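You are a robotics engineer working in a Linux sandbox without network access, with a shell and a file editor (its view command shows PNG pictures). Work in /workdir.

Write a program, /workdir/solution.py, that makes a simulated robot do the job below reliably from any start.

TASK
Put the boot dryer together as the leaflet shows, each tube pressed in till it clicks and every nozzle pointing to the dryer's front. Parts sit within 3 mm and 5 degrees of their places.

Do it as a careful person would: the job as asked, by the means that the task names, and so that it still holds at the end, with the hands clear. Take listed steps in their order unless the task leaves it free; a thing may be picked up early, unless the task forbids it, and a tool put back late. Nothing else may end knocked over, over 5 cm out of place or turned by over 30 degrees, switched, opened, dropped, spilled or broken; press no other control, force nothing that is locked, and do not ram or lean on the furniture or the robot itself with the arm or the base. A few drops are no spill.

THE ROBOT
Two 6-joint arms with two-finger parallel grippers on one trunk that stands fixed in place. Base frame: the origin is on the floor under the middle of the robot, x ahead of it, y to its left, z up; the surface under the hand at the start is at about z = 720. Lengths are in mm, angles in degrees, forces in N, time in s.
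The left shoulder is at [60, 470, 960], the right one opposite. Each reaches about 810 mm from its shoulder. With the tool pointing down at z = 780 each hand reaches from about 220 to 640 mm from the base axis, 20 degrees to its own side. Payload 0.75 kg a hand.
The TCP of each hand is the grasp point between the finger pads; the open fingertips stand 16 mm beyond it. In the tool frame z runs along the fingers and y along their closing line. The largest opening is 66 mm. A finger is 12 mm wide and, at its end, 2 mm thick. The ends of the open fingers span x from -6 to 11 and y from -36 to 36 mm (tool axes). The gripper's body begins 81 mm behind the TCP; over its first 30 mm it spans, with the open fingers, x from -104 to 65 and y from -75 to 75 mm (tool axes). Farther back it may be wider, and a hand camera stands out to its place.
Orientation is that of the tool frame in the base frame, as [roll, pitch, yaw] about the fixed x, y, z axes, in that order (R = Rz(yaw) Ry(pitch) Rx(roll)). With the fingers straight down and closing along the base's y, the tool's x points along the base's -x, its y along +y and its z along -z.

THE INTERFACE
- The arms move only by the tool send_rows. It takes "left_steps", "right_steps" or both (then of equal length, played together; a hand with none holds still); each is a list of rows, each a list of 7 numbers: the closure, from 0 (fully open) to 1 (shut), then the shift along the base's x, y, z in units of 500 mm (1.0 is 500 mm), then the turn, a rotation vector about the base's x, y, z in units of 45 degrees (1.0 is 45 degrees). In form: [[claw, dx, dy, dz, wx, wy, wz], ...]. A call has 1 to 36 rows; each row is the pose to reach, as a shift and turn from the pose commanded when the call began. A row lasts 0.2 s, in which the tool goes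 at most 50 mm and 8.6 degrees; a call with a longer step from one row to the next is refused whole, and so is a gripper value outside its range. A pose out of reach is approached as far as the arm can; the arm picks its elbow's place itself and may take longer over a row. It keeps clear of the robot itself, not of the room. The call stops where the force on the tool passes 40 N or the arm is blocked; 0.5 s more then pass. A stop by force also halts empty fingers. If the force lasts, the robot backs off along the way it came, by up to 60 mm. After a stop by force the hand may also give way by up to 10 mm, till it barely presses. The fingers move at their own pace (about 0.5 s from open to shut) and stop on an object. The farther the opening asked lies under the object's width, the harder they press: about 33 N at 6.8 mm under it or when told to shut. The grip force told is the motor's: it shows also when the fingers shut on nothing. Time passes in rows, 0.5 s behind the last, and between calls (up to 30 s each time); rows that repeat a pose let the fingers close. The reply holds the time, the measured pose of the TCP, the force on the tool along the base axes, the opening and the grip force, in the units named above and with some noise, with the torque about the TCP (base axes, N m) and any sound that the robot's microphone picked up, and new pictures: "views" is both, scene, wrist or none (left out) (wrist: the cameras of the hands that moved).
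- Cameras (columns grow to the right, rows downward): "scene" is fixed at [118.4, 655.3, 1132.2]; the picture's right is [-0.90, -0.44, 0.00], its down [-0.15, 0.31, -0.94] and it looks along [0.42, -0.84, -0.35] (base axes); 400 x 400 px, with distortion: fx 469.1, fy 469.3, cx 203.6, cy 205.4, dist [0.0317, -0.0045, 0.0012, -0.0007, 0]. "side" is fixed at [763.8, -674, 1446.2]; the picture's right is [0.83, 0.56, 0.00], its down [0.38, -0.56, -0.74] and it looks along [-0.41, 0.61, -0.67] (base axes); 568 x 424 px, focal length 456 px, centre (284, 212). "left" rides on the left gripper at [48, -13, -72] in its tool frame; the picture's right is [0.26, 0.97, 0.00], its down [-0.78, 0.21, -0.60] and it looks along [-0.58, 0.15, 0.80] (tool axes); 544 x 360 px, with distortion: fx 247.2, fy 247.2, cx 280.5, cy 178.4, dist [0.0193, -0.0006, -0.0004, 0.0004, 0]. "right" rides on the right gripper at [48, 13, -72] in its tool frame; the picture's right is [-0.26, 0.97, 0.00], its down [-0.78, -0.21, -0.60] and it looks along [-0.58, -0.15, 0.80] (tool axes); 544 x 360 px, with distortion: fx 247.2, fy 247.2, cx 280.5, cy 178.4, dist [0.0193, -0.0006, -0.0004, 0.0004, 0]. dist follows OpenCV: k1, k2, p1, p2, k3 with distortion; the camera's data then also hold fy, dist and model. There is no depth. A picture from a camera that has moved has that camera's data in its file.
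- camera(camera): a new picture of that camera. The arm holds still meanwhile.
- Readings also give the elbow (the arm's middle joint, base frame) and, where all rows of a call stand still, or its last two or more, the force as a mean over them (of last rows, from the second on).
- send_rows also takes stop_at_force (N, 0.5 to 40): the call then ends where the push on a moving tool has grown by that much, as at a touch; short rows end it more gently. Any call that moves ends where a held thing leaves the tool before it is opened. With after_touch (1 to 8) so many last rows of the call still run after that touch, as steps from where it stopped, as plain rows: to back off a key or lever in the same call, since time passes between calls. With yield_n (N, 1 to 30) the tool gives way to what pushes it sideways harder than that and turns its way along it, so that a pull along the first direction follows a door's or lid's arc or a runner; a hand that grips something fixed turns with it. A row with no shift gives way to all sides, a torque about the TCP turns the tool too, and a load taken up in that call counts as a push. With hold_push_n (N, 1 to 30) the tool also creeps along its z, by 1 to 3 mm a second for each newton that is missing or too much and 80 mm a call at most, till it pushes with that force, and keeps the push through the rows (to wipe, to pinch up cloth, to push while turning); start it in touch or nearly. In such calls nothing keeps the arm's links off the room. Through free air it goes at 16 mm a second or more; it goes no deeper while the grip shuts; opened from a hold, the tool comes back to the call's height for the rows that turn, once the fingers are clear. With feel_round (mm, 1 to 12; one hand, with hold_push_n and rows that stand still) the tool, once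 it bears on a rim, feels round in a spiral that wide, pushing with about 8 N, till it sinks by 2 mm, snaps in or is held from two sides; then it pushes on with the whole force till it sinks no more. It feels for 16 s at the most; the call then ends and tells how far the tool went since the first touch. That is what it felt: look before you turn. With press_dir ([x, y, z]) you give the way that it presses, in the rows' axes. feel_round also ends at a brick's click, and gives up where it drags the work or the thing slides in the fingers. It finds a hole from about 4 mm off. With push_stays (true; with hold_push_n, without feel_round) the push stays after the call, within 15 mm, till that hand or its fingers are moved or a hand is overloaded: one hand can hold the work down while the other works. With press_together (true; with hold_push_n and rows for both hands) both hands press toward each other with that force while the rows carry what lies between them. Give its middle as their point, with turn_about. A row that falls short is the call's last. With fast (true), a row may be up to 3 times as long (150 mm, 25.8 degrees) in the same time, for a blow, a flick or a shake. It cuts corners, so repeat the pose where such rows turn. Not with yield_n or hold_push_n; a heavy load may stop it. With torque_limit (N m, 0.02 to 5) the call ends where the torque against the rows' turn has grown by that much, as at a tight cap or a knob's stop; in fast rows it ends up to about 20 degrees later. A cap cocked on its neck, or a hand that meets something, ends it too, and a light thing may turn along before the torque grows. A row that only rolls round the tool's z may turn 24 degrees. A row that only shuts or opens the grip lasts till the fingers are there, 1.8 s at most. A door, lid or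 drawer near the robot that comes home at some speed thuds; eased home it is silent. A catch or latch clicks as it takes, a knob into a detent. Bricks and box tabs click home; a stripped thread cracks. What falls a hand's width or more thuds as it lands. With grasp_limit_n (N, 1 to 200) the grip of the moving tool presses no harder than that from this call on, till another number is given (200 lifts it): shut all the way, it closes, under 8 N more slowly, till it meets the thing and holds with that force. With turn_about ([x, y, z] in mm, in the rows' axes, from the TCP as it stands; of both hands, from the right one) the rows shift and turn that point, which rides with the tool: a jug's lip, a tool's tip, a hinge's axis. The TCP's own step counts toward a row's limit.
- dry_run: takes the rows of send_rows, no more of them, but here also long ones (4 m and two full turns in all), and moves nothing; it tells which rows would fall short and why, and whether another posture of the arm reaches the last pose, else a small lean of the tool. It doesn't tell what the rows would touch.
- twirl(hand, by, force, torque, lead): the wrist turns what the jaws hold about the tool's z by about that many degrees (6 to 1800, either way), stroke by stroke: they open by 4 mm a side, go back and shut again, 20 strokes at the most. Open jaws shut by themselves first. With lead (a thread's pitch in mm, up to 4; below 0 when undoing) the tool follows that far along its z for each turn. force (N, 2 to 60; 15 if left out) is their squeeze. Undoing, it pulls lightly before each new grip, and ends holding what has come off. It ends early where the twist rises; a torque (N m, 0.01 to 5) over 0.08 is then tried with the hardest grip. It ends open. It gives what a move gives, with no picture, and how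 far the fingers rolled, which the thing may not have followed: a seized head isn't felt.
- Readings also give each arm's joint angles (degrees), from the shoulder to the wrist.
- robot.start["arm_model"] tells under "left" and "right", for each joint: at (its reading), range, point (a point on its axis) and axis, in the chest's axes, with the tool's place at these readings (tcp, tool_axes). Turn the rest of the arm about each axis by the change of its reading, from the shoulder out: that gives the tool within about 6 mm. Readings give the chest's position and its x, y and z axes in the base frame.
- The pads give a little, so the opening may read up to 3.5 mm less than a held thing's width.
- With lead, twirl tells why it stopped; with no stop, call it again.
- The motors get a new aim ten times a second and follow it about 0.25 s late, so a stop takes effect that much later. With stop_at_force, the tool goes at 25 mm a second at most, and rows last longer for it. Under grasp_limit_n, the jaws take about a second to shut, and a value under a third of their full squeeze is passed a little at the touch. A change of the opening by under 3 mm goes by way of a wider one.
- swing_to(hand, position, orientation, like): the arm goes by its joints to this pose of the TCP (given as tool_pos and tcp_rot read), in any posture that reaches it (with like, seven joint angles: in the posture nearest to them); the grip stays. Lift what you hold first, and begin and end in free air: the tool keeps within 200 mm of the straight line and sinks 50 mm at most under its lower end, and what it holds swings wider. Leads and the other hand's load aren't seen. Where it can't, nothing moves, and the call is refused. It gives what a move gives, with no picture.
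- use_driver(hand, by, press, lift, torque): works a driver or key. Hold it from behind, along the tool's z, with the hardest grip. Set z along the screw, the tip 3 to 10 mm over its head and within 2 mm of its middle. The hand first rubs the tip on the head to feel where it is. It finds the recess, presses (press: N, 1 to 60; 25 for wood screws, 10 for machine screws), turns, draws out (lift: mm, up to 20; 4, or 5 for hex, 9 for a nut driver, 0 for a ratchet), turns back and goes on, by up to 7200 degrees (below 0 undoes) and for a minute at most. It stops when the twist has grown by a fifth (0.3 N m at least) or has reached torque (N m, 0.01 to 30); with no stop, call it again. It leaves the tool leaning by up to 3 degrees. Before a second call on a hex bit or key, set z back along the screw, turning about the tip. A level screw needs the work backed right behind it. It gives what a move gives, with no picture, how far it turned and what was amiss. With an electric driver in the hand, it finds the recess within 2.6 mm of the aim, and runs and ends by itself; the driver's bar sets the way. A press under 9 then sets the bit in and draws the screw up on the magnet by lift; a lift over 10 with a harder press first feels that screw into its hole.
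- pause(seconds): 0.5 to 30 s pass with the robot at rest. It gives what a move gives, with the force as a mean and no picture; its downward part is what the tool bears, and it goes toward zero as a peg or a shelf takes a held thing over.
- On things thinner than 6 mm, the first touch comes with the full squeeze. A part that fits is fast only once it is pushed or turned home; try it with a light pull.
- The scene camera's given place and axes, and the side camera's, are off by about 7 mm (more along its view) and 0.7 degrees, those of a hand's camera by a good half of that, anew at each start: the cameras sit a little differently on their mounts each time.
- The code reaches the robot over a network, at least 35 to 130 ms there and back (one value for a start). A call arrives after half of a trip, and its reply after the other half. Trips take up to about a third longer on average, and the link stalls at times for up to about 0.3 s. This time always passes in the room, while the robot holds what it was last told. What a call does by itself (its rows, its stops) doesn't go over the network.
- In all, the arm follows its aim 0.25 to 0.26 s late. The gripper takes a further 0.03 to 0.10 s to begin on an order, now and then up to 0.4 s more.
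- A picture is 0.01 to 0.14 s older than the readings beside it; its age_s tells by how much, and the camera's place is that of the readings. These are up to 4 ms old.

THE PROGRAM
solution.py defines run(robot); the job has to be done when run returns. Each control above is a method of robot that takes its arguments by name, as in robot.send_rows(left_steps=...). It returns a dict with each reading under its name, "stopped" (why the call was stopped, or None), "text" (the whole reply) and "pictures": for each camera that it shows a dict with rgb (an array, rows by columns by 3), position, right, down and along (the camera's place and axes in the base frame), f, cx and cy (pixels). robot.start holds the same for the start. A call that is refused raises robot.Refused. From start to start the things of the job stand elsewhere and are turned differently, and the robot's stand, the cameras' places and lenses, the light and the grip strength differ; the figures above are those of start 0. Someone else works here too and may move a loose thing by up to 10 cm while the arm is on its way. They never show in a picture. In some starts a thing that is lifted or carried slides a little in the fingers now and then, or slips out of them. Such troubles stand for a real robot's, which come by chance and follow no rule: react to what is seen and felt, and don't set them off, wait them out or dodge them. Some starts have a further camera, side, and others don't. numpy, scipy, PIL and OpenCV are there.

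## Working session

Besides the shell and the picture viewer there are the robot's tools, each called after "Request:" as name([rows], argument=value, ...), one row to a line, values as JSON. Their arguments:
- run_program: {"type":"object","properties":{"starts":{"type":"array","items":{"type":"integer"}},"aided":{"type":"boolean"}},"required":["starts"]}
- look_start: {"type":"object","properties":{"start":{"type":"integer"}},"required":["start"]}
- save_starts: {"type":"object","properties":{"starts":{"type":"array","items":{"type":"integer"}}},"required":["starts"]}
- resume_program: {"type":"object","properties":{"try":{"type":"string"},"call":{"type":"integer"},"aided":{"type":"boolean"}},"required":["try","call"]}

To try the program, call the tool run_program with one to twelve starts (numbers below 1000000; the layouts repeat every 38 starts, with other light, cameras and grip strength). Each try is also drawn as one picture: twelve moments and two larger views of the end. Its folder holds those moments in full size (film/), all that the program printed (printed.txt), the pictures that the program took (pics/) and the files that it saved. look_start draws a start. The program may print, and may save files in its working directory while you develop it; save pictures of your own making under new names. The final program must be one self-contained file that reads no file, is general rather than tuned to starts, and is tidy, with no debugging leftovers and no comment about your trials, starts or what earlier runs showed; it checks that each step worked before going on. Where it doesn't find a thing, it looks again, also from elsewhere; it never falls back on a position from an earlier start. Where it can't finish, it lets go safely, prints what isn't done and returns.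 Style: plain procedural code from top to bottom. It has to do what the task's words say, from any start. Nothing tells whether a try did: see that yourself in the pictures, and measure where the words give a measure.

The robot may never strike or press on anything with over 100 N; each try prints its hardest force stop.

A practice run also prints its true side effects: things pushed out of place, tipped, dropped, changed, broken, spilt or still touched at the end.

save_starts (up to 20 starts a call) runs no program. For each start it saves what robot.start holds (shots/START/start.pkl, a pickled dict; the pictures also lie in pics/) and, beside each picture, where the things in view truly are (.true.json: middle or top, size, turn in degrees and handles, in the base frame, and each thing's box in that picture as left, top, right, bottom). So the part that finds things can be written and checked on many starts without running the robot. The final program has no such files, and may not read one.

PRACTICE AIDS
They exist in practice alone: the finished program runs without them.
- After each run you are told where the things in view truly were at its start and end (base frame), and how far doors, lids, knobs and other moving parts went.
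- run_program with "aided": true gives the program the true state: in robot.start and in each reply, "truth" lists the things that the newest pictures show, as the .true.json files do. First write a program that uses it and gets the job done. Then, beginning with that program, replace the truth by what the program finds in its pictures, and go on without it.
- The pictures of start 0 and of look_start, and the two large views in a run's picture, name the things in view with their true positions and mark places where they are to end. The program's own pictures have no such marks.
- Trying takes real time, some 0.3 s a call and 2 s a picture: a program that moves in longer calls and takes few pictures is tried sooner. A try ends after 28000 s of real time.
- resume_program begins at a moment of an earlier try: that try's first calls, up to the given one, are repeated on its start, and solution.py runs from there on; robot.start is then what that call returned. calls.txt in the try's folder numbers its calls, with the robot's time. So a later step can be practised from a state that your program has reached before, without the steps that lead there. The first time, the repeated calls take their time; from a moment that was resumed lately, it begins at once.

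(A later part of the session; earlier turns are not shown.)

```bash
cd /workdir; cat src/h_job.py; grep -c pop runs/02*/dbg.txt runs/01*/dbg.txt 2>/dev/null | grep -v ':0'
```

```text
# ---------------------------------------------------------------- checking

PADS = np.array([3.0, 0, 6])        # the point between the finger pads, in the tool's frame
SQUEEZE = 0.58                      # a closure 9 mm under the parts' width: the full force, and no more travel than that needs


def is_there(view, thing):
    """Whether a standing thing matches the picture just taken, if need be after fitting it anew."""
    for size in (3, 8):
        if thing["count"] > 50 and thing["match"] < 0.55:
            refit(view, thing, doubt=loose_doubt(thing["kind"], size))
    return thing["count"] <= 50 or thing["match"] > FAIR_MATCH


def holding(hand):
    return 30 < read_opening(hand) < 43 and ARMS[hand]["claw"] == SQUEEZE


def load_pose(hand):
    return true_tool(hand) @ ARMS[hand]["holds"]["grip"]


def load_height(hand, seat):
    return offset_from(seat, load_pose(hand))[2]


def has_slid(part, grip):
    return np.abs(difference(part["grip"], grip)).max() > 5


def likeliest_grip(view, kind, grip, turns):
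    """The pose in the hand that suits the picture best, for a part that has slid and made one of these turns."""
    view = dict(view, camera=view["mount"])
    grips = frame(turn(turns), PADS) @ frame(at=-PADS) @ grip
    shifts = grid(np.arange(-12, 13, 2), [0], np.arange(-12, 13, 2)) - 6 * view["tool"][2, :3] * (1, 0, 1)
    scores = np.array([shift_scores(view, kind, grip, shifts, 3, 150) for grip in grips])
    fits = [fit_pose([view], kind, shifted(grips[k], shifts[scores[k].argmax()]), spread(2, 2, 2, 2, 2, 3))
            for k in np.argsort(-scores.max(1))[:12]]
    return max(fits, key=lambda fit: fit[1][0, 0] / (fit[1][0, 1] + 20))[0]


def check_load(hand, freedom):
    """Sees how the held part lies in the fingers now. Returns the view, or None if the part has left the hand."""
    if not holding(hand):
        return None
    part = ARMS[hand]["holds"]
    part["doubt"] = part["doubt"] + spread(0.7, 0.7, 1, 1, 1, 1) * freedom ** 2
    grip, view = part["grip"], look(hand)
    twists = np.random.default_rng(0).normal(size=(160, 3)) * np.linspace(0, 1, 160)[:, None] ** 0.5 * 7
    swings = np.outer(np.arange(-150, 151, 6), (0, 1, 0))
    for turns, enough in ((twists, max(0.66, part["best"] - 0.08)), (swings, FAIR_MATCH), (-twists, 0.55)):
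        if part["match"] < enough:
            refit(view, part, grip=likeliest_grip(view, part["kind"], grip, turns), doubt=spread(*[1] * 6))
    part["best"] = part["match"]
    return view if holding(hand) else None


def steady(seat, part):
    """Takes a part to stand as its seat holds it: home, upright and in the middle."""
    part.update(pose=seat_pose(seat) @ frame(about_z(yaw_in(seat, part["pose"]))), state="fast",
                doubt=spread(0.3, 0.3, 0.6, 0.15, 0.15, 2))


def doubt_base(size):
    """Allows for the base having slid by about so many mm, with the parts that are fitted on it."""
    THINGS[1]["doubt"] = THINGS[1]["doubt"] + loose_doubt("base", size)
    for seat in SEATS:
        if seat["part"]:
            steady(seat, seat["part"])


def sits_right(seat, part, within):
    """Whether a part is home in its seat and, if it is a nozzle, points to the front within so many degrees."""
    pose = part["pose"]
    home = sits_in(seat, pose) and offset_from(seat, pose)[2] < 2 and lean(pose) < 3.5
    return part["state"] == "fast" and (part["kind"] in TUBE_LENGTH or home and abs(yaw_in(seat, pose)) < within)


def inspect_dryer():
    """Looks at the dryer from two sides. What neither picture shows is lost, and a seat that isn't right is open again."""
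    things = [THINGS[1]] + [part for part in THINGS if part["state"] == "fast"]
    verdicts = [[] for _ in things]
    doubt_base(2)
    for azimuth in (-40, 40):
        view = look_over(place(THINGS[1]["pose"], 150 * UP), azimuth, 280)
        for thing, verdict in zip(things, verdicts):
            verdict += [is_there(view, thing)] if view and thing["count"] > 50 else []
    for thing, verdict in zip(things, verdicts):
        if verdict and not any(verdict) and THINGS[1]["state"] != "lost":
            thing["state"] = "lost"
    for seat in SEATS:
        if seat["part"] and not sits_right(seat, seat["part"], 3.5):
            seat["part"] = None


# ---------------------------------------------------------------- taking a part and setting it in


def grasp(plan):
    """Closes the hand on the part, watching it on the way in; returns whether the hand holds it."""
    hand, part = plan["hand"], plan["part"]
    if not travel(hand, backed(part["pose"] @ plan["tool"], STAND_OFF)):
        return False
    for back, within in ((STAND_OFF, 6), (STAND_OFF / 2, 4), (0, 2.5)):
        reached = settle(hand, backed(part["pose"] @ plan["tool"], back), within)
        if not is_there(look(hand), part):
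            part["state"] = "lost"
        if not reached or part["state"] == "lost":
            go_straight(hand, backed(true_tool(hand), STAND_OFF - back), 0.6)
            return False
    settle(hand, part["pose"] @ plan["tool"], 2.5)
    set_claw(hand, SQUEEZE)
    part.update(grip=inv(true_tool(hand)) @ part["pose"], state="held", best=0)
    ARMS[hand]["holds"] = part
    return check_load(hand, 2) is not None


def lift(hand):
    """Draws the held part straight up out of its seat; returns whether the hand still holds it."""
    clear = load_pose(hand)[2, 3] + RAISE - 5
    for _ in range(3):
        missing = clear - load_pose(hand)[2, 3]
        if missing > 12:
            go_straight(hand, shifted(true_tool(hand), missing * UP), 0.3)
            if not check_load(hand, 1.5):
                return False
    return True


def let_go(hand, seat=None):
    """Opens the hand, backs it off and sees where the part stands; the seat is given if the part is home in its goal."""
    part = ARMS[hand]["holds"]
    part.update(pose=load_pose(hand), state="loose" if read_opening(hand) > 30 else "lost", doubt=loose_doubt(part["kind"], 2))
    if seat and part["state"] == "loose":
        steady(seat, part)
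    ARMS[hand]["holds"] = None
    set_claw(hand, 0)
    if not go_straight(hand, backed(true_tool(hand), STAND_OFF), 0.6):
        go_straight(hand, shifted(true_tool(hand), RAISE * UP), 0.6)
    if part["state"] != "lost" and not is_there(look(hand), part):
        part["state"] = "lost"


def tool_over(hand, seat, yaw, height):
    """The tool's pose that holds the part upright, with this yaw, so high over its place on the seat."""
    return seat_pose(seat) @ frame(about_z(yaw), height * UP) @ inv(ARMS[hand]["holds"]["grip"])


def hover(hand, seat, yaw):
    """Brings the held part's foot down to just over the seat's rim, by sight; returns whether it is there."""
    part = ARMS[hand]["holds"]
    planned = part["grip"]
    if not travel(hand, tool_over(hand, seat, yaw, RAISE)):
        return False
    for heights in ([], [22], [16, 12]):
        for height in heights:
            if not go_straight(hand, tool_over(hand, seat, yaw, seat["depth"] + height), 0.5):
                return False
        view = check_load(hand, 0.5 if heights else 1.5)
        if view is None or part["match"] < FAIR_MATCH or has_slid(part, planned):
            return False
        seat_seen = seat["on"] is THINGS[0] or is_there(view, THINGS[1]) and is_there(view, seat["on"])
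        if not seat_seen and not part["inspected"]:
            part["inspected"] = True
            go_straight(hand, shifted(true_tool(hand), RAISE * UP), 0.6)
            inspect_dryer()
            return False
    return True


def ease_off(hand):
    """Takes the press off in small steps, so that the hand neither lifts the part nor sinks when it opens."""
    low = read_tool(hand)[2, 3]
    for _ in range(15):
        if NOW["reply"][hand + "_force"][2] < 3.5 or read_tool(hand)[2, 3] > low + 0.8:
            break
        send(hand, [np.r_[2.5 * UP, 0, 0, 0]] * 2)


def lower(hand, seat, yaw, press=6):
    """Lowers the held part in small steps till it clicks or goes no deeper, and returns whether it did either.

    Over the rim each step corrects its aim. The lag is how far the part has stayed behind the steps:
    the soft joints press the harder the greater it is.
    """
    clicks, lag, floor = NOW["clicks"], 0, min(load_height(hand, seat), 0) - 6
    for _ in range(60):
        height = load_height(hand, seat)
        firm = NOW["clicks"] > clicks or lag > (14 if seat["clicks"] and height < 8 else press)
        if firm or height < floor or not holding(hand):
            break
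        touching = height < seat["depth"] - 2 or lag > 3
        went = go_straight(hand, shifted(true_tool(hand), -3 * UP) if touching else tool_over(hand, seat, yaw, height - 3))
        lag = max(lag + 2 - (height - load_height(hand, seat)), 0)
        if not went:
            break
    ease_off(hand)
    return firm


def insert(hand, seat, yaw):
    """Presses the held part into its seat; returns whether it is home.

    Where it binds, the hand lines it up anew. Where it lands on the rim, the hand aims again and at last feels for the hole.
    """
    clicks = NOW["clicks"]
    for attempt in range(5):
        firm = lower(hand, seat, yaw, 6 + attempt)
        doubt_base(1.5)
        if seat["clicks"] and NOW["clicks"] > clicks:
            return True
        if not check_load(hand, 1.5):
            return False
        height = load_height(hand, seat)
        if height < 3 and (firm or not seat["clicks"]):
            return True
        if attempt >= 2 and height > 8:
            send(hand, [np.zeros(6)] * 3, hold_push_n=10, feel_round=4, press_dir=[0, 0, -1])
            ease_off(hand)
            doubt_base(4)
            check_load(hand, 1.5)
        elif height > seat["depth"] - 3:
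            go_straight(hand, tool_over(hand, seat, yaw, height + 6), 0.5)
            check_load(hand, 0.5)
        else:
            go_straight(hand, tool_over(hand, seat, yaw, height), 0.5)
    return False


def turn_to(hand, seat, yaw):
    """Turns a nozzle that is held on its tube to this yaw, by sight, and presses it down again."""
    for step in range(10):
        now = yaw_in(seat, load_pose(hand))
        if abs(wrapped(yaw - now)) < 1.2:
            break
        arc = now + np.linspace(0, np.clip(wrapped(yaw - now), -25, 25), 6)[1:]
        path = true_posture(hand, np.array([tool_over(hand, seat, angle, -1) for angle in arc]))
        if joint_room(path).min() < -3 or not follow(hand, path, 0.5) or not check_load(hand, 1):
            break
    if step:
        lower(hand, seat, yaw)


def set_down(plan):
    """Carries the held part to its goal, or to a spare seat on the way there, and presses it in.

    Returns the seat that its foot is in and whether it is home there.
    """
    hand, part, goal = plan["hand"], plan["part"], plan["seats"][0]
    part["inspected"] = False
    for attempt in range(8):
        if not holding(hand) or (lost_things("base") and not seek_lost()):
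            break
        if plan["seats"][0] is goal and (attempt == 5 or goal["on"]["state"] == "lost" or choose_seat(plan) is None):
            seats = spare_seats(part["kind"])
            plan = dict(plan, seats=seats, standing=finishing_costs(part, [goal] + seats)[0][1:])
        choice = choose_seat(plan)
        if choice is None:
            break
        seat, yaw, grip = plan["seats"][choice[0]], YAWS[choice[1]], part["grip"]
        if hover(hand, seat, yaw):
            home = insert(hand, seat, yaw)
            if home and seat is goal and part["kind"] in NOZZLE_BEND:
                turn_to(hand, seat, yaw)
            if home or sits_in(seat, load_pose(hand)):
                return seat, home
            lift(hand)
        plan["standing"][choice] += 0 if has_slid(part, grip) else 1.5
    return None, False


def lay_down(hand):
    """Lowers the held part onto a free spot of the mat, however it lies in the fingers."""
    part, solids = ARMS[hand]["holds"], room_solids()
    spots = grid(np.arange(-140, 101, 40), np.arange(-330, 331, 55), [0])
    spots = spots[np.argsort(-gaps(frame(at=spots), np.array([[0, 0, 20, 0]]), solids[:5] + solids[7:], 100))[:12]]
    tools = np.vstack([pointing(YAWS, tilt, (0, 0, 0)) for tilt in range(0, 61, 15)])
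    heights = place(tools @ part["grip"], MESH[part["kind"]]["points"])[..., 2]
    ways = grid(np.arange(len(spots)), np.arange(len(tools)), (0, 20))
    tools = shifted(tools[ways[:, 1]], spots[ways[:, 0]] + np.outer(ways[:, 2] - heights.min(1)[ways[:, 1]], UP))
    cost = work_costs(hand, tools, solids) + (heights.mean(1) - heights.min(1))[ways[:, 1]] / 10 + ways[:, 2] / 5
    cost += last_resort(gaps(shifted(tools, 30 * UP), part_balls(part["kind"], part["grip"]), solids), 3, ROOMY)
    tool = tools[cost.argmin()]
    if np.isfinite(cost.min()) and travel(hand, shifted(tool, RAISE * UP)):
        lower(hand, dict(on=THINGS[0], at=(tool @ part["grip"])[:3, 3], depth=np.inf, clicks=False), 0)


def move_part(plan):
    """Takes a part, brings it a step nearer to its goal and lets it go; returns whether it was pressed home there."""
    hand, goal, seat, home = plan["hand"], plan["seats"][0], None, False
    if grasp(plan):
        if plan["in_place"]:
            yaw = yaw_in(goal, load_pose(hand))
            seat, home = goal, insert(hand, goal, yaw)
            if home and goal["kind"] in NOZZLE_BEND:
                turn_to(hand, goal, choose_turn(plan, yaw))
        elif lift(hand):
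            seat, home = set_down(plan)
            if seat is None and holding(hand):
                lay_down(hand)
    if ARMS[hand]["holds"]:
        let_go(hand, goal if seat is goal and home else None)
    return seat is goal and home


# ---------------------------------------------------------------- the job


def work_on(seat):
    """Makes one move toward filling a seat; returns False if no part can be brought there."""
    if "socket" in seat:
        seat["on"] = seat["socket"]["part"]
    parts = [part for part in known_things() if part["kind"] == seat["kind"]]
    parts = [part for part in parts if sits_in(seat, part["pose"])] or [part for part in parts if part["state"] == "loose"]
    plan = min((plan_move(part, seat) for part in parts), key=lambda plan: plan["cost"], default=None)
    if plan is None or not np.isfinite(plan["cost"]):
        return False
    part, home = plan["part"], move_part(plan)
    if part["state"] == "loose" and part["kind"] in NOZZLE_BEND and sits_in(seat, part["pose"]):
        part["state"] = "fast"
    if sits_right(seat, part, 2.2 + 0.15 * seat["tries"]):
        seat["part"] = part
        doubt_base(0)
    part["failures"] += not home
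    return True


def open_seats():
    return [seat for seat in SEATS if not seat["part"]]


def assemble():
    """Fills the first open seat again and again, till an inspection finds all of them right or one can't be filled."""
    missing = len(lost_things())
    while open_seats() and open_seats()[0]["tries"] < 10:
        seat = open_seats()[0]
        seat["tries"] += 1
        if len(lost_things()) > missing:
            seek_lost()
        missing = len(lost_things())
        if lost_things("base") or not work_on(seat):
            seat["tries"] += 4
            survey(SPOTS, 4)
        if not open_seats():
            inspect_dryer()
            if lost_things("base") and seek_lost():
                inspect_dryer()


def begin(robot):
    """Calibrates both hands' cameras, finds the board and the parts; returns whether the board was found."""
    NOW.update(robot=robot, reply=robot.start, clicks=0)
    for hand in SIDE:
        set_up_arm(hand)
        ARMS[hand]["mount"] = calibrate_mount(hand, make_view(robot.start["pictures"][hand]))
    if not find_board():
        return False
    THINGS[:] = [dict(kind=kind, pose=np.eye(4), state="lost", failures=0) for kind in ["board", "base", *SECTIONS, *SECTIONS]]
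    THINGS[0].update(state="loose", doubt=spread(*[0.001] * 6))
    THINGS[1].update(state="loose", doubt=loose_doubt("base", 0.5))
    set_up_seats()
    survey(SPOTS, 4)
    return True


def set_up_seats():
    SEATS.clear()
    for tube, nozzle in (("long", "orange"), ("short", "teal")):
        empty = dict(depth=SPIGOT, clicks=False, part=None, tries=0)
        sockets = [dict(empty, kind=tube, on=THINGS[1], at=(*at, SOCKET_TOP - SPIGOT), clicks=True) for at in SOCKETS[tube]]
        SEATS.extend(sockets + [dict(empty, kind=nozzle, on=None, at=(0, 0, TUBE_LENGTH[tube] - SPIGOT), socket=socket)
                                for socket in sockets[::-1]])


def clear_hands():
    """Lays down what a hand still holds and takes both hands away."""
    for hand in SIDE:
        if ARMS[hand]["holds"]:
            if holding(hand) and not any(seat["on"] and sits_in(seat, load_pose(hand)) for seat in SEATS):
                lay_down(hand)
            let_go(hand)
    for hand in SIDE:
        park(hand)


def run(robot):
    if not begin(robot):
        print("Not done: the work board was not found, so nothing was put together.")
        return
    try:
        assemble()
    except robot.Refused as refusal:
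        print("The work was broken off, because the robot refused a call:", refusal)
    clear_hands()
    if lost_things("base"):
        print("Not done: the dryer's base was not found.")
    for seat in open_seats():
        side = "left" if seat.get("socket", seat)["at"][1] > 0 else "right"
        print(f"Not done: the {side} {seat['kind']} {'tube' if seat['kind'] in TUBE_LENGTH else 'nozzle'} is not in its place.")
runs/013_start18/dbg.txt:1
runs/013_start7/dbg.txt:1
runs/013_start9/dbg.txt:1
```

```bash
cd /workdir; cat src/b_arms.py src/e_motion.py; ls runs | tail -50; grep -n pop runs/013_start18/dbg.txt runs/013_start7/dbg.txt runs/013_start9/dbg.txt | cut -c1-400
```

```text
# ---------------------------------------------------------------- what is known while the job goes on

SIDE = {"left": -1, "right": 1}
NOW = {}        # the robot, its latest reply, where it stands by the board, the pictures that still hold
ARMS = {}       # for each hand: its calibration, the friction in its joints, what it holds
THINGS = []     # board, base and parts: kind, pose, how uncertain that is, state (loose, held, fast on the base, lost)
SEATS = []      # the eight places on the dryer in the leaflet's order, each with the part that is fitted there

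# ---------------------------------------------------------------- the arms' geometry

UPPER_ARM, FOREARM, HAND, ELBOW_OFFSET = 305.9, 300.0, 200.0, 11.31
JOINT_LOW = np.array([-170, -70, 20, -169, 8, -170])        # the wrist keeps off its straight posture
JOINT_HIGH = np.array([170, 67, 160, 169, 121, 170])
ARM_DOUBT = spread(0.8, 0.8, 0.8, 2.5, 2.5, 2.5, 20, 20, 4, 0.3, 0.3, 1.5, 0.7, 0.7, 0.7, 0.25, 0.25, 0.25)


def other_hand(hand):
    return "left" if hand == "right" else "right"


def shoulder(hand):
    return np.array([60.0, -470.0 * SIDE[hand], 960.0])


def chain(hand, q):
    """The frames of shoulder, forearm, wrist and tool in the robot's frame, at these joint angles."""
    s, q = SIDE[hand], np.moveaxis(q, -1, 0)
    swivel = frame(about_z(s * q[0]), shoulder(hand))
    forearm = swivel @ frame(about_y(q[1] + ELBOW_OFFSET)) @ frame(about_y(q[2] - ELBOW_OFFSET), UPPER_ARM * UP)
    wrist = forearm @ frame(about_z(s * q[3]), FOREARM * UP)
    return swivel, forearm, wrist, wrist @ frame(about_y(q[4])) @ frame(about_z(s * q[5]), HAND * UP)


def jacobian(hand, q):
    swivel, forearm, wrist, tool = (pose[:3] for pose in chain(hand, q))
    s = SIDE[hand]
    axes = np.array([s * UP, swivel[:, 1], swivel[:, 1], s * wrist[:, 2], wrist[:, 1], s * tool[:, 2]])
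    places = np.array([swivel, swivel, forearm, wrist, wrist, wrist])[..., 3]
    return np.vstack([np.radians(np.cross(axes, tool[:, 3] - places)).T, axes.T])


def dead_band(hand, q):
    """How far friction lets each joint trail its aim; at the shoulder that grows with the reach."""
    reach = norm(chain(hand, q)[3][:2, 3] - shoulder(hand)[:2])
    return np.array([0.11, 0.27 + reach / 1250, 0.2, 0.04, 0.08, 0.0])


def posture(hand, tool):
    """The joint angles for a tool pose in the robot's frame; beyond its reach the elbow is straight."""
    s = SIDE[hand]
    wrist = tool[..., :3, 3] - HAND * tool[..., :3, 2] - shoulder(hand)
    far = norm(wrist, axis=-1)
    slope, upper, lower = np.degrees(np.arccos(np.clip(
        [wrist[..., 2] / far, (UPPER_ARM ** 2 + far ** 2 - FOREARM ** 2) / (2 * UPPER_ARM * far),
         (FOREARM ** 2 + far ** 2 - UPPER_ARM ** 2) / (2 * FOREARM * far)], -1, 1)))
    m = about_y(-slope - lower) @ about_z(-heading(wrist)) @ tool[..., :3, :3]
    return np.stack([s * heading(wrist), slope - upper - ELBOW_OFFSET, lower + upper + ELBOW_OFFSET,
                     s * heading(m[..., 2]), lean(m), s * heading(m[..., 2, :2] * [-1, 1])], -1)


def joint_room(q):
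    """How many degrees the joint nearest to a limit has left."""
    return np.minimum(q - JOINT_LOW, JOINT_HIGH - q).min(-1)


def note(reply):
    """Keeps the robot's latest readings and counts the clicks that it has heard."""
    NOW["reply"] = {**NOW["reply"], **reply}
    NOW["clicks"] += "snap" in reply["text"]
    return reply


def read_tool(hand):
    rotation = Rotation.from_euler("xyz", NOW["reply"][hand + "_tcp_rot"], degrees=True).as_matrix()
    return frame(rotation, NOW["reply"][hand + "_tool_pos"])


def read_joints(hand):
    return posture(hand, read_tool(hand))


def read_opening(hand):
    return NOW["reply"][hand + "_grip_width"]


def arm_foot(hand):
    """The robot's frame over the board, as this arm's calibration has it."""
    return NOW["stand"] @ frame(at=shoulder(hand)) @ twist(ARMS[hand]["error"][6:12]) @ frame(at=-shoulder(hand))


def true_tool(hand, q=None):
    """Where the tool truly is over the board, at these joint readings or at the present ones.

    The calibration has 18 numbers: the joints' offsets, a twist of the shoulder, a twist of the tool.
    """
    error = ARMS[hand]["error"]
    return arm_foot(hand) @ chain(hand, (read_joints(hand) if q is None else q) + error[:6])[3] @ twist(error[12:])


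def true_posture(hand, tool):
    """The joint readings at which the tool truly has this pose over the board."""
    error = ARMS[hand]["error"]
    return posture(hand, inv(arm_foot(hand)) @ tool @ inv(twist(error[12:]))) - error[:6]


def set_up_arm(hand):
    ARMS[hand] = dict(error=np.zeros(18), doubt=ARM_DOUBT, looks=0, slack=np.zeros(6), claw=0.0, holds=None,
                      mount=inv(camera_pose(NOW["reply"]["pictures"][hand])) @ read_tool(hand))


# ---------------------------------------------------------------- moving

PARKED = np.array([0.0, -35, 110, 0, 90, 0])
LIFTS = np.array([(0, -up, fold * up, 0, 0, 0) for up in (0, 6, 12, 20, 30, 45) for fold in (0, 0.5, 1) if up or not fold])
HIGH = 230          # a hand at this height passes over all loose parts, wherever they stand


def send(hand, rows, **options):
    rows = [[ARMS[hand]["claw"], *(row[:3] / 500).tolist(), *(row[3:] / 45).tolist()] for row in rows]
    return note(NOW["robot"].send_rows(**{hand + "_steps": rows}, **options))


def set_claw(hand, claw):
    ARMS[hand]["claw"] = float(claw)
    send(hand, [np.zeros(6)] * 3)


def shortened(rows):
    """The rows, with any step that a row may not take cut down to what it may."""
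    done = [np.zeros(6)]
    for row in rows:
        step = row - done[-1]
        done.append(done[-1] + step / max(1, norm(step[:3]) / 48, norm(step[3:]) / 8.2))
    return done[1:]


def follow(hand, corners, pace=1.0):
    """Leads the joints through these readings, aiming each ahead by the band in which friction holds it.

    Returns whether the arm went all the way.
    """
    arm, path = ARMS[hand], []
    for a, b in zip([read_joints(hand), *corners], corners):
        probes = chain(hand, np.linspace(a, b, 5))[3]
        steps = 4 * np.array([difference(*pair) for pair in zip(probes[1:], probes)])
        size = max(norm(steps[:, :3], axis=1).max() / 30, norm(steps[:, 3:], axis=1).max() / 6, np.abs(b - a).max() / 9)
        path += list(np.linspace(a, b, int(size / pace) + 2)[1:])
    for first in range(0, len(path), 34):
        start, slack, rows = read_tool(hand), arm["slack"], []
        q = begun = read_joints(hand)
        behind = jacobian(hand, q) @ slack
        for step in path[first:first + 34]:
            band = dead_band(hand, step)
            slack = np.clip(slack + 10 * (step - q), -band, band)
            q = step
            rows.append(difference(chain(hand, q)[3], start) + jacobian(hand, q) @ slack - behind)
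        reply = send(hand, shortened(rows + rows[-1:]))
        stuck = np.abs(read_joints(hand) - begun) < 0.1
        arm["slack"] = np.clip(slack + stuck * (q - read_joints(hand)), -band, band)
        if reply["stopped"]:
            return False
    return True


def go_straight(hand, goal, pace=1.0):
    """Leads the tool along a straight line; returns False where the arm can't do that or is stopped."""
    start = true_tool(hand)
    way = difference(goal, start)
    shares = np.linspace(0, 1, int(max(norm(way[:3]) / 12, norm(way[3:]) / 4)) + 2)
    path = true_posture(hand, np.array([moved(start, way * share) for share in shares]))
    if joint_room(path).min() < min(joint_room(path[0]), 0) - 3 or np.abs(np.diff(path, axis=0)).max() > 50:
        return False
    return follow(hand, path[1:], pace)


def settle(hand, goal, within):
    """Goes straight to a pose of the tool and corrects till it is there; returns whether it came near."""
    for _ in range(4):
        off = difference(goal, true_tool(hand))
        if max(norm(off[:3]), norm(off[3:])) < within:
            break
        if not go_straight(hand, goal, 0.6):
            return False
    return norm(difference(goal, true_tool(hand))[:3]) < within + 4


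def way_cost(hand, a, b, solids, least):
    """The length of the joints' straight way from a to b, the more the nearer it passes to things."""
    length = (np.abs(b - a) * (1, 1, 0.8, 0.3, 0.45, 0.2)).max()
    gap = clearance(hand, np.linspace(a, b, int(length / 1.2) + 2), solids, read_opening(hand), ARMS[hand]["holds"])
    return np.inf if gap.min() < least else length * (1 + 30 * ((1 - gap / 40) ** 3).mean())


def way_over(hand, start, end, solids, least):
    """Two sets of joint readings that lead up, across and down from the start to the end, or None."""
    low_way = ARMS[hand]["holds"] or norm(difference(true_tool(hand, end), true_tool(hand, start))[:3]) < 60
    choices = []
    for q in (start, end):
        vias = [via for via in q + LIFTS if joint_room(via) >= min(0, joint_room(q))]
        too_low = [0 if low_way else max(HIGH - true_tool(hand, via)[2, 3], 0) for via in vias]
        choices.append([(way_cost(hand, q, via, solids, least) + low, via) for via, low in zip(vias, too_low)])
    best, way = np.inf, None
    for cost, a, b in sorted(((up + down, a, b) for up, a in choices[0] for down, b in choices[1]), key=lambda pair: pair[0]):
        if cost + abs(b[0] - a[0]) < best:
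            cost += way_cost(hand, a, b, solids, least)
            if cost < best:
                best, way = cost, [a, b]
    return way


def roomier(hand, q, solids, least):
    """Of the postures near these joint readings and in straight reach of them, the one with most room round it."""
    tries = q + np.random.default_rng(0).normal(size=(200, 6)) * (4, 4, 6, 6, 6, 6)
    room = clearance(hand, tries, solids, read_opening(hand), ARMS[hand]["holds"]) + true_tool(hand, tries)[:, 2, 3] / 20
    return next((via for via in tries[np.argsort(-room)]
                 if joint_room(via) > 0 and np.isfinite(way_cost(hand, q, via, solids, least))), q)


def clear_way(hand, end):
    """Joint readings that lead to over the end without touching anything, and those that lead down to it; or None."""
    heads, tails, solids = [read_joints(hand)], [end], room_solids()
    least = min(TIGHT, clearance(hand, np.array(heads + tails), solids, read_opening(hand), ARMS[hand]["holds"]).min() - 2)
    for _ in range(5):
        way = way_over(hand, heads[-1], tails[-1], solids, least)
        if way:
            return heads[1:] + way, tails[::-1]
        for corners in (heads, tails):
            corners.append(roomier(hand, corners[-1], solids, least))
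    return None


def park(hand):
    if np.abs(read_joints(hand) - PARKED).max() < 5:
        return True
    way = clear_way(hand, PARKED)
    return way is not None and follow(hand, way[0] + way[1])


def travel(hand, goal):
    """Parks the other arm and brings the tool round everything to a pose; returns whether it got there."""
    end = true_posture(hand, goal)
    way = clear_way(hand, end) if joint_room(end) > -1 else None
    if way is None or not park(other_hand(hand)) or not follow(hand, way[0]):
        return False
    if np.abs(way[0][-1] - end).max() > 1:
        look(hand)
    end = true_posture(hand, goal)
    return joint_room(end) > -3 and follow(hand, way[1][:-1] + [end])
019_start91
019_start95
019_start96
019_start97
020_start104
020_start108
020_start109
020_start113
020_start69
020_start72
020_start77
020_start84
020_start86
020_start88
020_start92
020_start99
021_start114
021_start115
021_start116
021_start117
021_start118
021_start119
021_start120
021_start121
021_start122
021_start123
021_start124
021_start125
022_start126
022_start127
022_start128
022_start129
022_start130
022_start131
022_start132
022_start133
022_start134
022_start135
022_start136
022_start137
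023_start132
024_start132
025_start132
026_start132
027_start132
028_start132
029_start132
030_start132
031_start132
032_start132
runs/013_start18/dbg.txt:195:    #147 mv l 282.2 9 [553.7 -12.5 994.0] F [2.4 -2.2 -7.1] w 35.5 q [ 55  44  60 -76  42  92]  !! ['heard: pop']
runs/013_start7/dbg.txt:743:    #474 mv r 1724.7 9 [516.3 -120.1 993.7] F [3.2 5.6 -5.4] w 35.4 q [ 55  39  63 -61  78  94]  !! ['heard: pop']
runs/013_start9/dbg.txt:288:    #216 mv r 407.6 9 [458.4 -107.3 1005.0] F [0.3 0.7 -6.1] w 35.5 q [ 26  28  75  55  73 -94]  !! ['heard: pop']
```

```bash
cd /workdir; cat src/f_plan.py; cat dev/fresh_stub.py; cat dev/stub.py
```

```text
# ---------------------------------------------------------------- choosing how to take a part and where to set it

YAWS = np.arange(0, 360, 10)
STAND_OFF, RAISE = 65, 50           # how far the hand backs off a part, and lifts it out of its seat
REGRIP, TURN = 5, 3                 # the costs of taking a part anew: from a spare seat, and to turn it on its tube


def pointing(azimuth, tilt, at, depth=6):
    """The tool's pose with a point between its pads and its fingers tilted from straight down toward an azimuth."""
    return frame(about_z(azimuth) @ about_y(180 - tilt), at) @ frame(at=(-3, 0, -depth))


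def finger_gap(points, opening):
    """The distance of points in the tool's frame from the fingers, apart from their pads."""
    x, y, z = np.moveaxis(points, -1, 0)
    y = np.abs(y) - opening / 2
    return np.max([np.abs(x + 1) - np.interp(z, (-40, 16), (27, 9)), np.interp(z, (-72, -40, 16), (6.5, 4.6, 0)) - y,
                   y - np.interp(z, (-40, 16), (27, 2)), 5 * (z + 8)], axis=0)


def grips_on(kind):
    """Poses of the tool in a part's frame (styles, azimuths, 4, 4) and what speaks against each.

    A good grip is low, touches the part with the pads alone, and lets the camera see its foot.
    """
    heights, depths = (np.arange(36, TUBE_LENGTH[kind] - 10, 14), [6]) if kind in TUBE_LENGTH else ((26, 29, 32), (6, 10))
    styles = grid(heights, np.arange(0, 91, 10), depths)
    tools = np.vstack([pointing(YAWS, tilt, height * UP, depth) for height, tilt, depth in styles])
    skin = place(inv(tools), np.vstack([ring(section) for section in SECTIONS[kind]]))
    palm = np.min([solid_gap(skin - box.mean(1), np.ptp(box, axis=1) / 2, 0).min(1) for box in PALM], axis=0)
    fingers = np.minimum(finger_gap(skin, 2 * RADIUS), finger_gap(skin, 66) - 1).min(1)
    sight = gaps(tools, np.linspace((48, 0, -72, 0), (24, 0, -30, 0), 5), SOLIDS[kind])
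    lens = norm(skin - (48, 0, -72), axis=-1).min(1)
    touches = (palm < 4) | (fingers < 0) | (lens < 19)
    cost = np.where(touches, np.inf, 2 * np.maximum(1 - palm / 14, 0) + np.maximum(1 - fingers / 1.5, 0))
    cost += np.clip(2 - sight / 5, 0, 5) + np.maximum(5 - lens / 5, 0)
    cost += np.interp(place(inv(tools), [-4 * UP])[:, 0, 0], (30, 60, 140), (0, 1.5, 12))
    cost = cost.reshape(len(styles), -1) + styles[:, :1] / 60 + (styles[:, 2:] - 6) / 10
    usable = np.isfinite(cost).any(1)
    return tools.reshape(len(styles), -1, 4, 4)[usable], cost[usable]


GRIPS = {kind: grips_on(kind) for kind in SECTIONS}


def last_resort(room, least, enough):
    """A cost that rises steeply where there is less than enough room, and is endless under the least."""
    return np.where(room < least, np.inf, 12 * np.maximum(enough - room, 0) / (enough - least))


def pose_costs(hand, tools, solids, opening=66, load=None):
    """What speaks against each pose of the tool: joints near their limits and things near the hand."""
    q = true_posture(hand, tools)
    room = np.minimum(q - JOINT_LOW, JOINT_HIGH - q)
    cost = 3 * (np.maximum(1 - room / (15, 12, 40, 25, 28, 25), 0) ** 2).sum(1) + last_resort(room.min(1), 0.5, 5)
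    reached = np.isfinite(cost)
    gap = clearance(hand, q[reached], solids, opening, load)
    cost[reached] += 3 * np.maximum(1 - gap / ROOMY, 0) ** 2 + last_resort(gap, 3, TIGHT)
    return cost


def work_costs(hand, tools, solids):
    """What speaks against taking or leaving a part at each pose, with the ways in from behind and from above."""
    flat = tools.reshape(-1, 4, 4)
    cost = pose_costs(hand, flat, solids)
    fine, shut_tips = np.isfinite(cost), np.c_[np.vstack(finger_rings(2 * RADIUS, 5)).reshape(-1, 3), np.zeros(24)]
    cost[fine] += last_resort(gaps(flat[fine], shut_tips, solids, 4.0), 0, 4) / 4
    for way, opening in ((backed(flat, STAND_OFF), 66), (shifted(flat, RAISE * UP), 2 * RADIUS),
                         (backed(flat, STAND_OFF / 2), 66)):
        fine = np.isfinite(cost)
        cost[fine] += 0.4 * pose_costs(hand, way[fine], solids, opening)
    return cost.reshape(tools.shape[:-2])


def grip_costs(kind, pose, solids):
    return np.array([work_costs(hand, pose @ GRIPS[kind][0], solids) for hand in SIDE])


def seat_pose(seat):
    """Where a part's foot is when it sits there. A seat is the thing it is on, a point on that, and its depth."""
    return frame(about_z(heading(THINGS[1]["pose"][:3, 0])), place(seat["on"]["pose"], seat["at"]))


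def offset_from(seat, pose):
    return place(inv(seat_pose(seat)), pose[:3, 3])


def yaw_in(seat, pose):
    return heading((inv(seat_pose(seat)) @ pose)[:3, 0])


def sits_in(seat, pose):
    """Whether a part with this pose has its foot in the seat, home or not."""
    x, y, z = offset_from(seat, pose)
    return np.hypot(x, y) < 8 and -8 < z < seat["depth"] - 3 and lean(pose) < 15


def spare_seats(kind):
    """Where a part can be set down to be taken anew: tubes in front of the base, nozzles in holders or front sockets."""
    if kind in TUBE_LENGTH:
        return [dict(on=THINGS[0], at=(-135, y, 0), depth=0, clicks=False) for y in (-120, -60, 0, 60, 120)]
    return ([dict(on=THINGS[0], at=(*at, 2), depth=HOLDER_TOP - 2, clicks=False) for at in HOLDERS]
            + [dict(on=THINGS[1], at=(*at, SOCKET_TOP - SPIGOT), depth=SPIGOT, clicks=False) for at in SOCKETS["short"]])


def turned_poses(seat):
    return seat_pose(seat) @ frame(about_z(YAWS))


def seat_costs(part, seat):
    """What speaks against holding the part in a seat (yaws, hands, styles, azimuths)."""
    kind, solids = part["kind"], room_solids(part)
    free = gaps(turned_poses(seat), part_balls(kind, above=44), solids) > 4
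    table = grip_costs(kind, seat_pose(seat), solids) if free.any() else np.zeros((2, *GRIPS[kind][1].shape))
    makeshift = kind in NOZZLE_BEND and seat["on"] is THINGS[1]
    return np.array([np.roll(table, -k, -1) + (1.0 * makeshift if free[k] else np.inf) for k in range(len(YAWS))])


def finishing_costs(part, seats):
    """What it costs to finish a part at the first seat, where it may be turned but is never lifted out again.

    Returns that for the part left in each seat at each yaw, held there in each grip, and carried in each grip.
    """
    kind, tables = part["kind"], np.array([seat_costs(part, seat) for seat in seats])
    standing = np.full(tables.shape[:2], np.inf)
    standing[0, :len(YAWS) if kind in TUBE_LENGTH else 1] = 0
    for _ in range(4):
        turning = tables[0] + standing[0, :, None, None, None] + GRIPS[kind][1]
        for _ in range(len(YAWS) // 2):
            turning = np.minimum(turning, np.minimum(np.roll(turning, 1, 0), np.roll(turning, -1, 0)) + 0.1 + 0.1 * tables[0])
        standing[0] = np.minimum(standing[0], (tables[0] + turning).min((1, 2, 3)) + TURN)
    for _ in range(3):
        carried = (tables + standing[..., None, None, None]).min((0, 1)) + GRIPS[kind][1]
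        standing[1:] = np.minimum(standing[1:], (tables[1:] + carried).min((2, 3, 4)) + REGRIP)
    return standing + np.where(np.isfinite(tables).any((2, 3, 4)), 0, np.inf), turning, carried


def plan_move(part, goal):
    """The cheapest first grip on the way to the goal, with the seats where the part may be set down next."""
    kind, in_place = part["kind"], sits_in(goal, part["pose"])
    taking = grip_costs(kind, part["pose"], room_solids(part))
    taking += np.random.default_rng(part["failures"]).random(taking.shape) * min(part["failures"], 3)
    for seats in ([goal], [goal] + spare_seats(kind)):
        standing, turning, carried = finishing_costs(part, seats)
        total = taking + (turning[round(yaw_in(goal, part["pose"]) / 10)] if in_place else carried)
        if in_place or total.min() < REGRIP + 3:
            break
    hand, style, azimuth = np.unravel_index(total.argmin(), total.shape)
    return dict(cost=total.min(), part=part, hand=list(SIDE)[hand], tool=GRIPS[kind][0][style, azimuth],
                seats=seats, standing=standing, in_place=in_place)


def held_costs(plan):
    """What speaks against each seat and yaw for the part as it now lies in the hand."""
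    tools = np.array([turned_poses(seat) for seat in plan["seats"]]) @ inv(plan["part"]["grip"])
    return work_costs(plan["hand"], tools, room_solids())


def choose_seat(plan):
    """The numbers of the seat and of the yaw that suit the held part best, or None."""
    cost = plan["standing"] + held_costs(plan)
    return np.unravel_index(cost.argmin(), cost.shape) if np.isfinite(cost.min()) else None


def choose_turn(plan, yaw):
    """The yaw to which a part that is held in its goal at this yaw is best turned."""
    steps = (round(yaw / 10) + np.outer((1, -1), np.arange(len(YAWS) // 2))) % len(YAWS)
    table = np.minimum(held_costs(plan)[0][steps], [20] + [np.inf] * (steps.shape[1] - 1))
    return YAWS[steps.flat[(np.cumsum(0.1 + 0.1 * table, 1) + table + plan["standing"][0][steps]).argmin()]]
import sys;sys.path.insert(0,'/workdir/dev')
import core,harness
class Fresh:
    def __init__(s,robot):
        s.r=robot;s.Refused=robot.Refused
        shots={c:robot.camera(camera=c) for c in ('left','right','scene','side')}
        s.start=dict(robot.start,pictures={c:r['pictures'][c] for c,r in shots.items()},truth=shots['side'].get('truth'))
    def __getattr__(s,n): return getattr(s.r,n)
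def run(robot): harness.main(core,Fresh(robot))
import sys;sys.path.insert(0,'/workdir/dev')
import core,harness
def run(robot): harness.main(core,robot)
```

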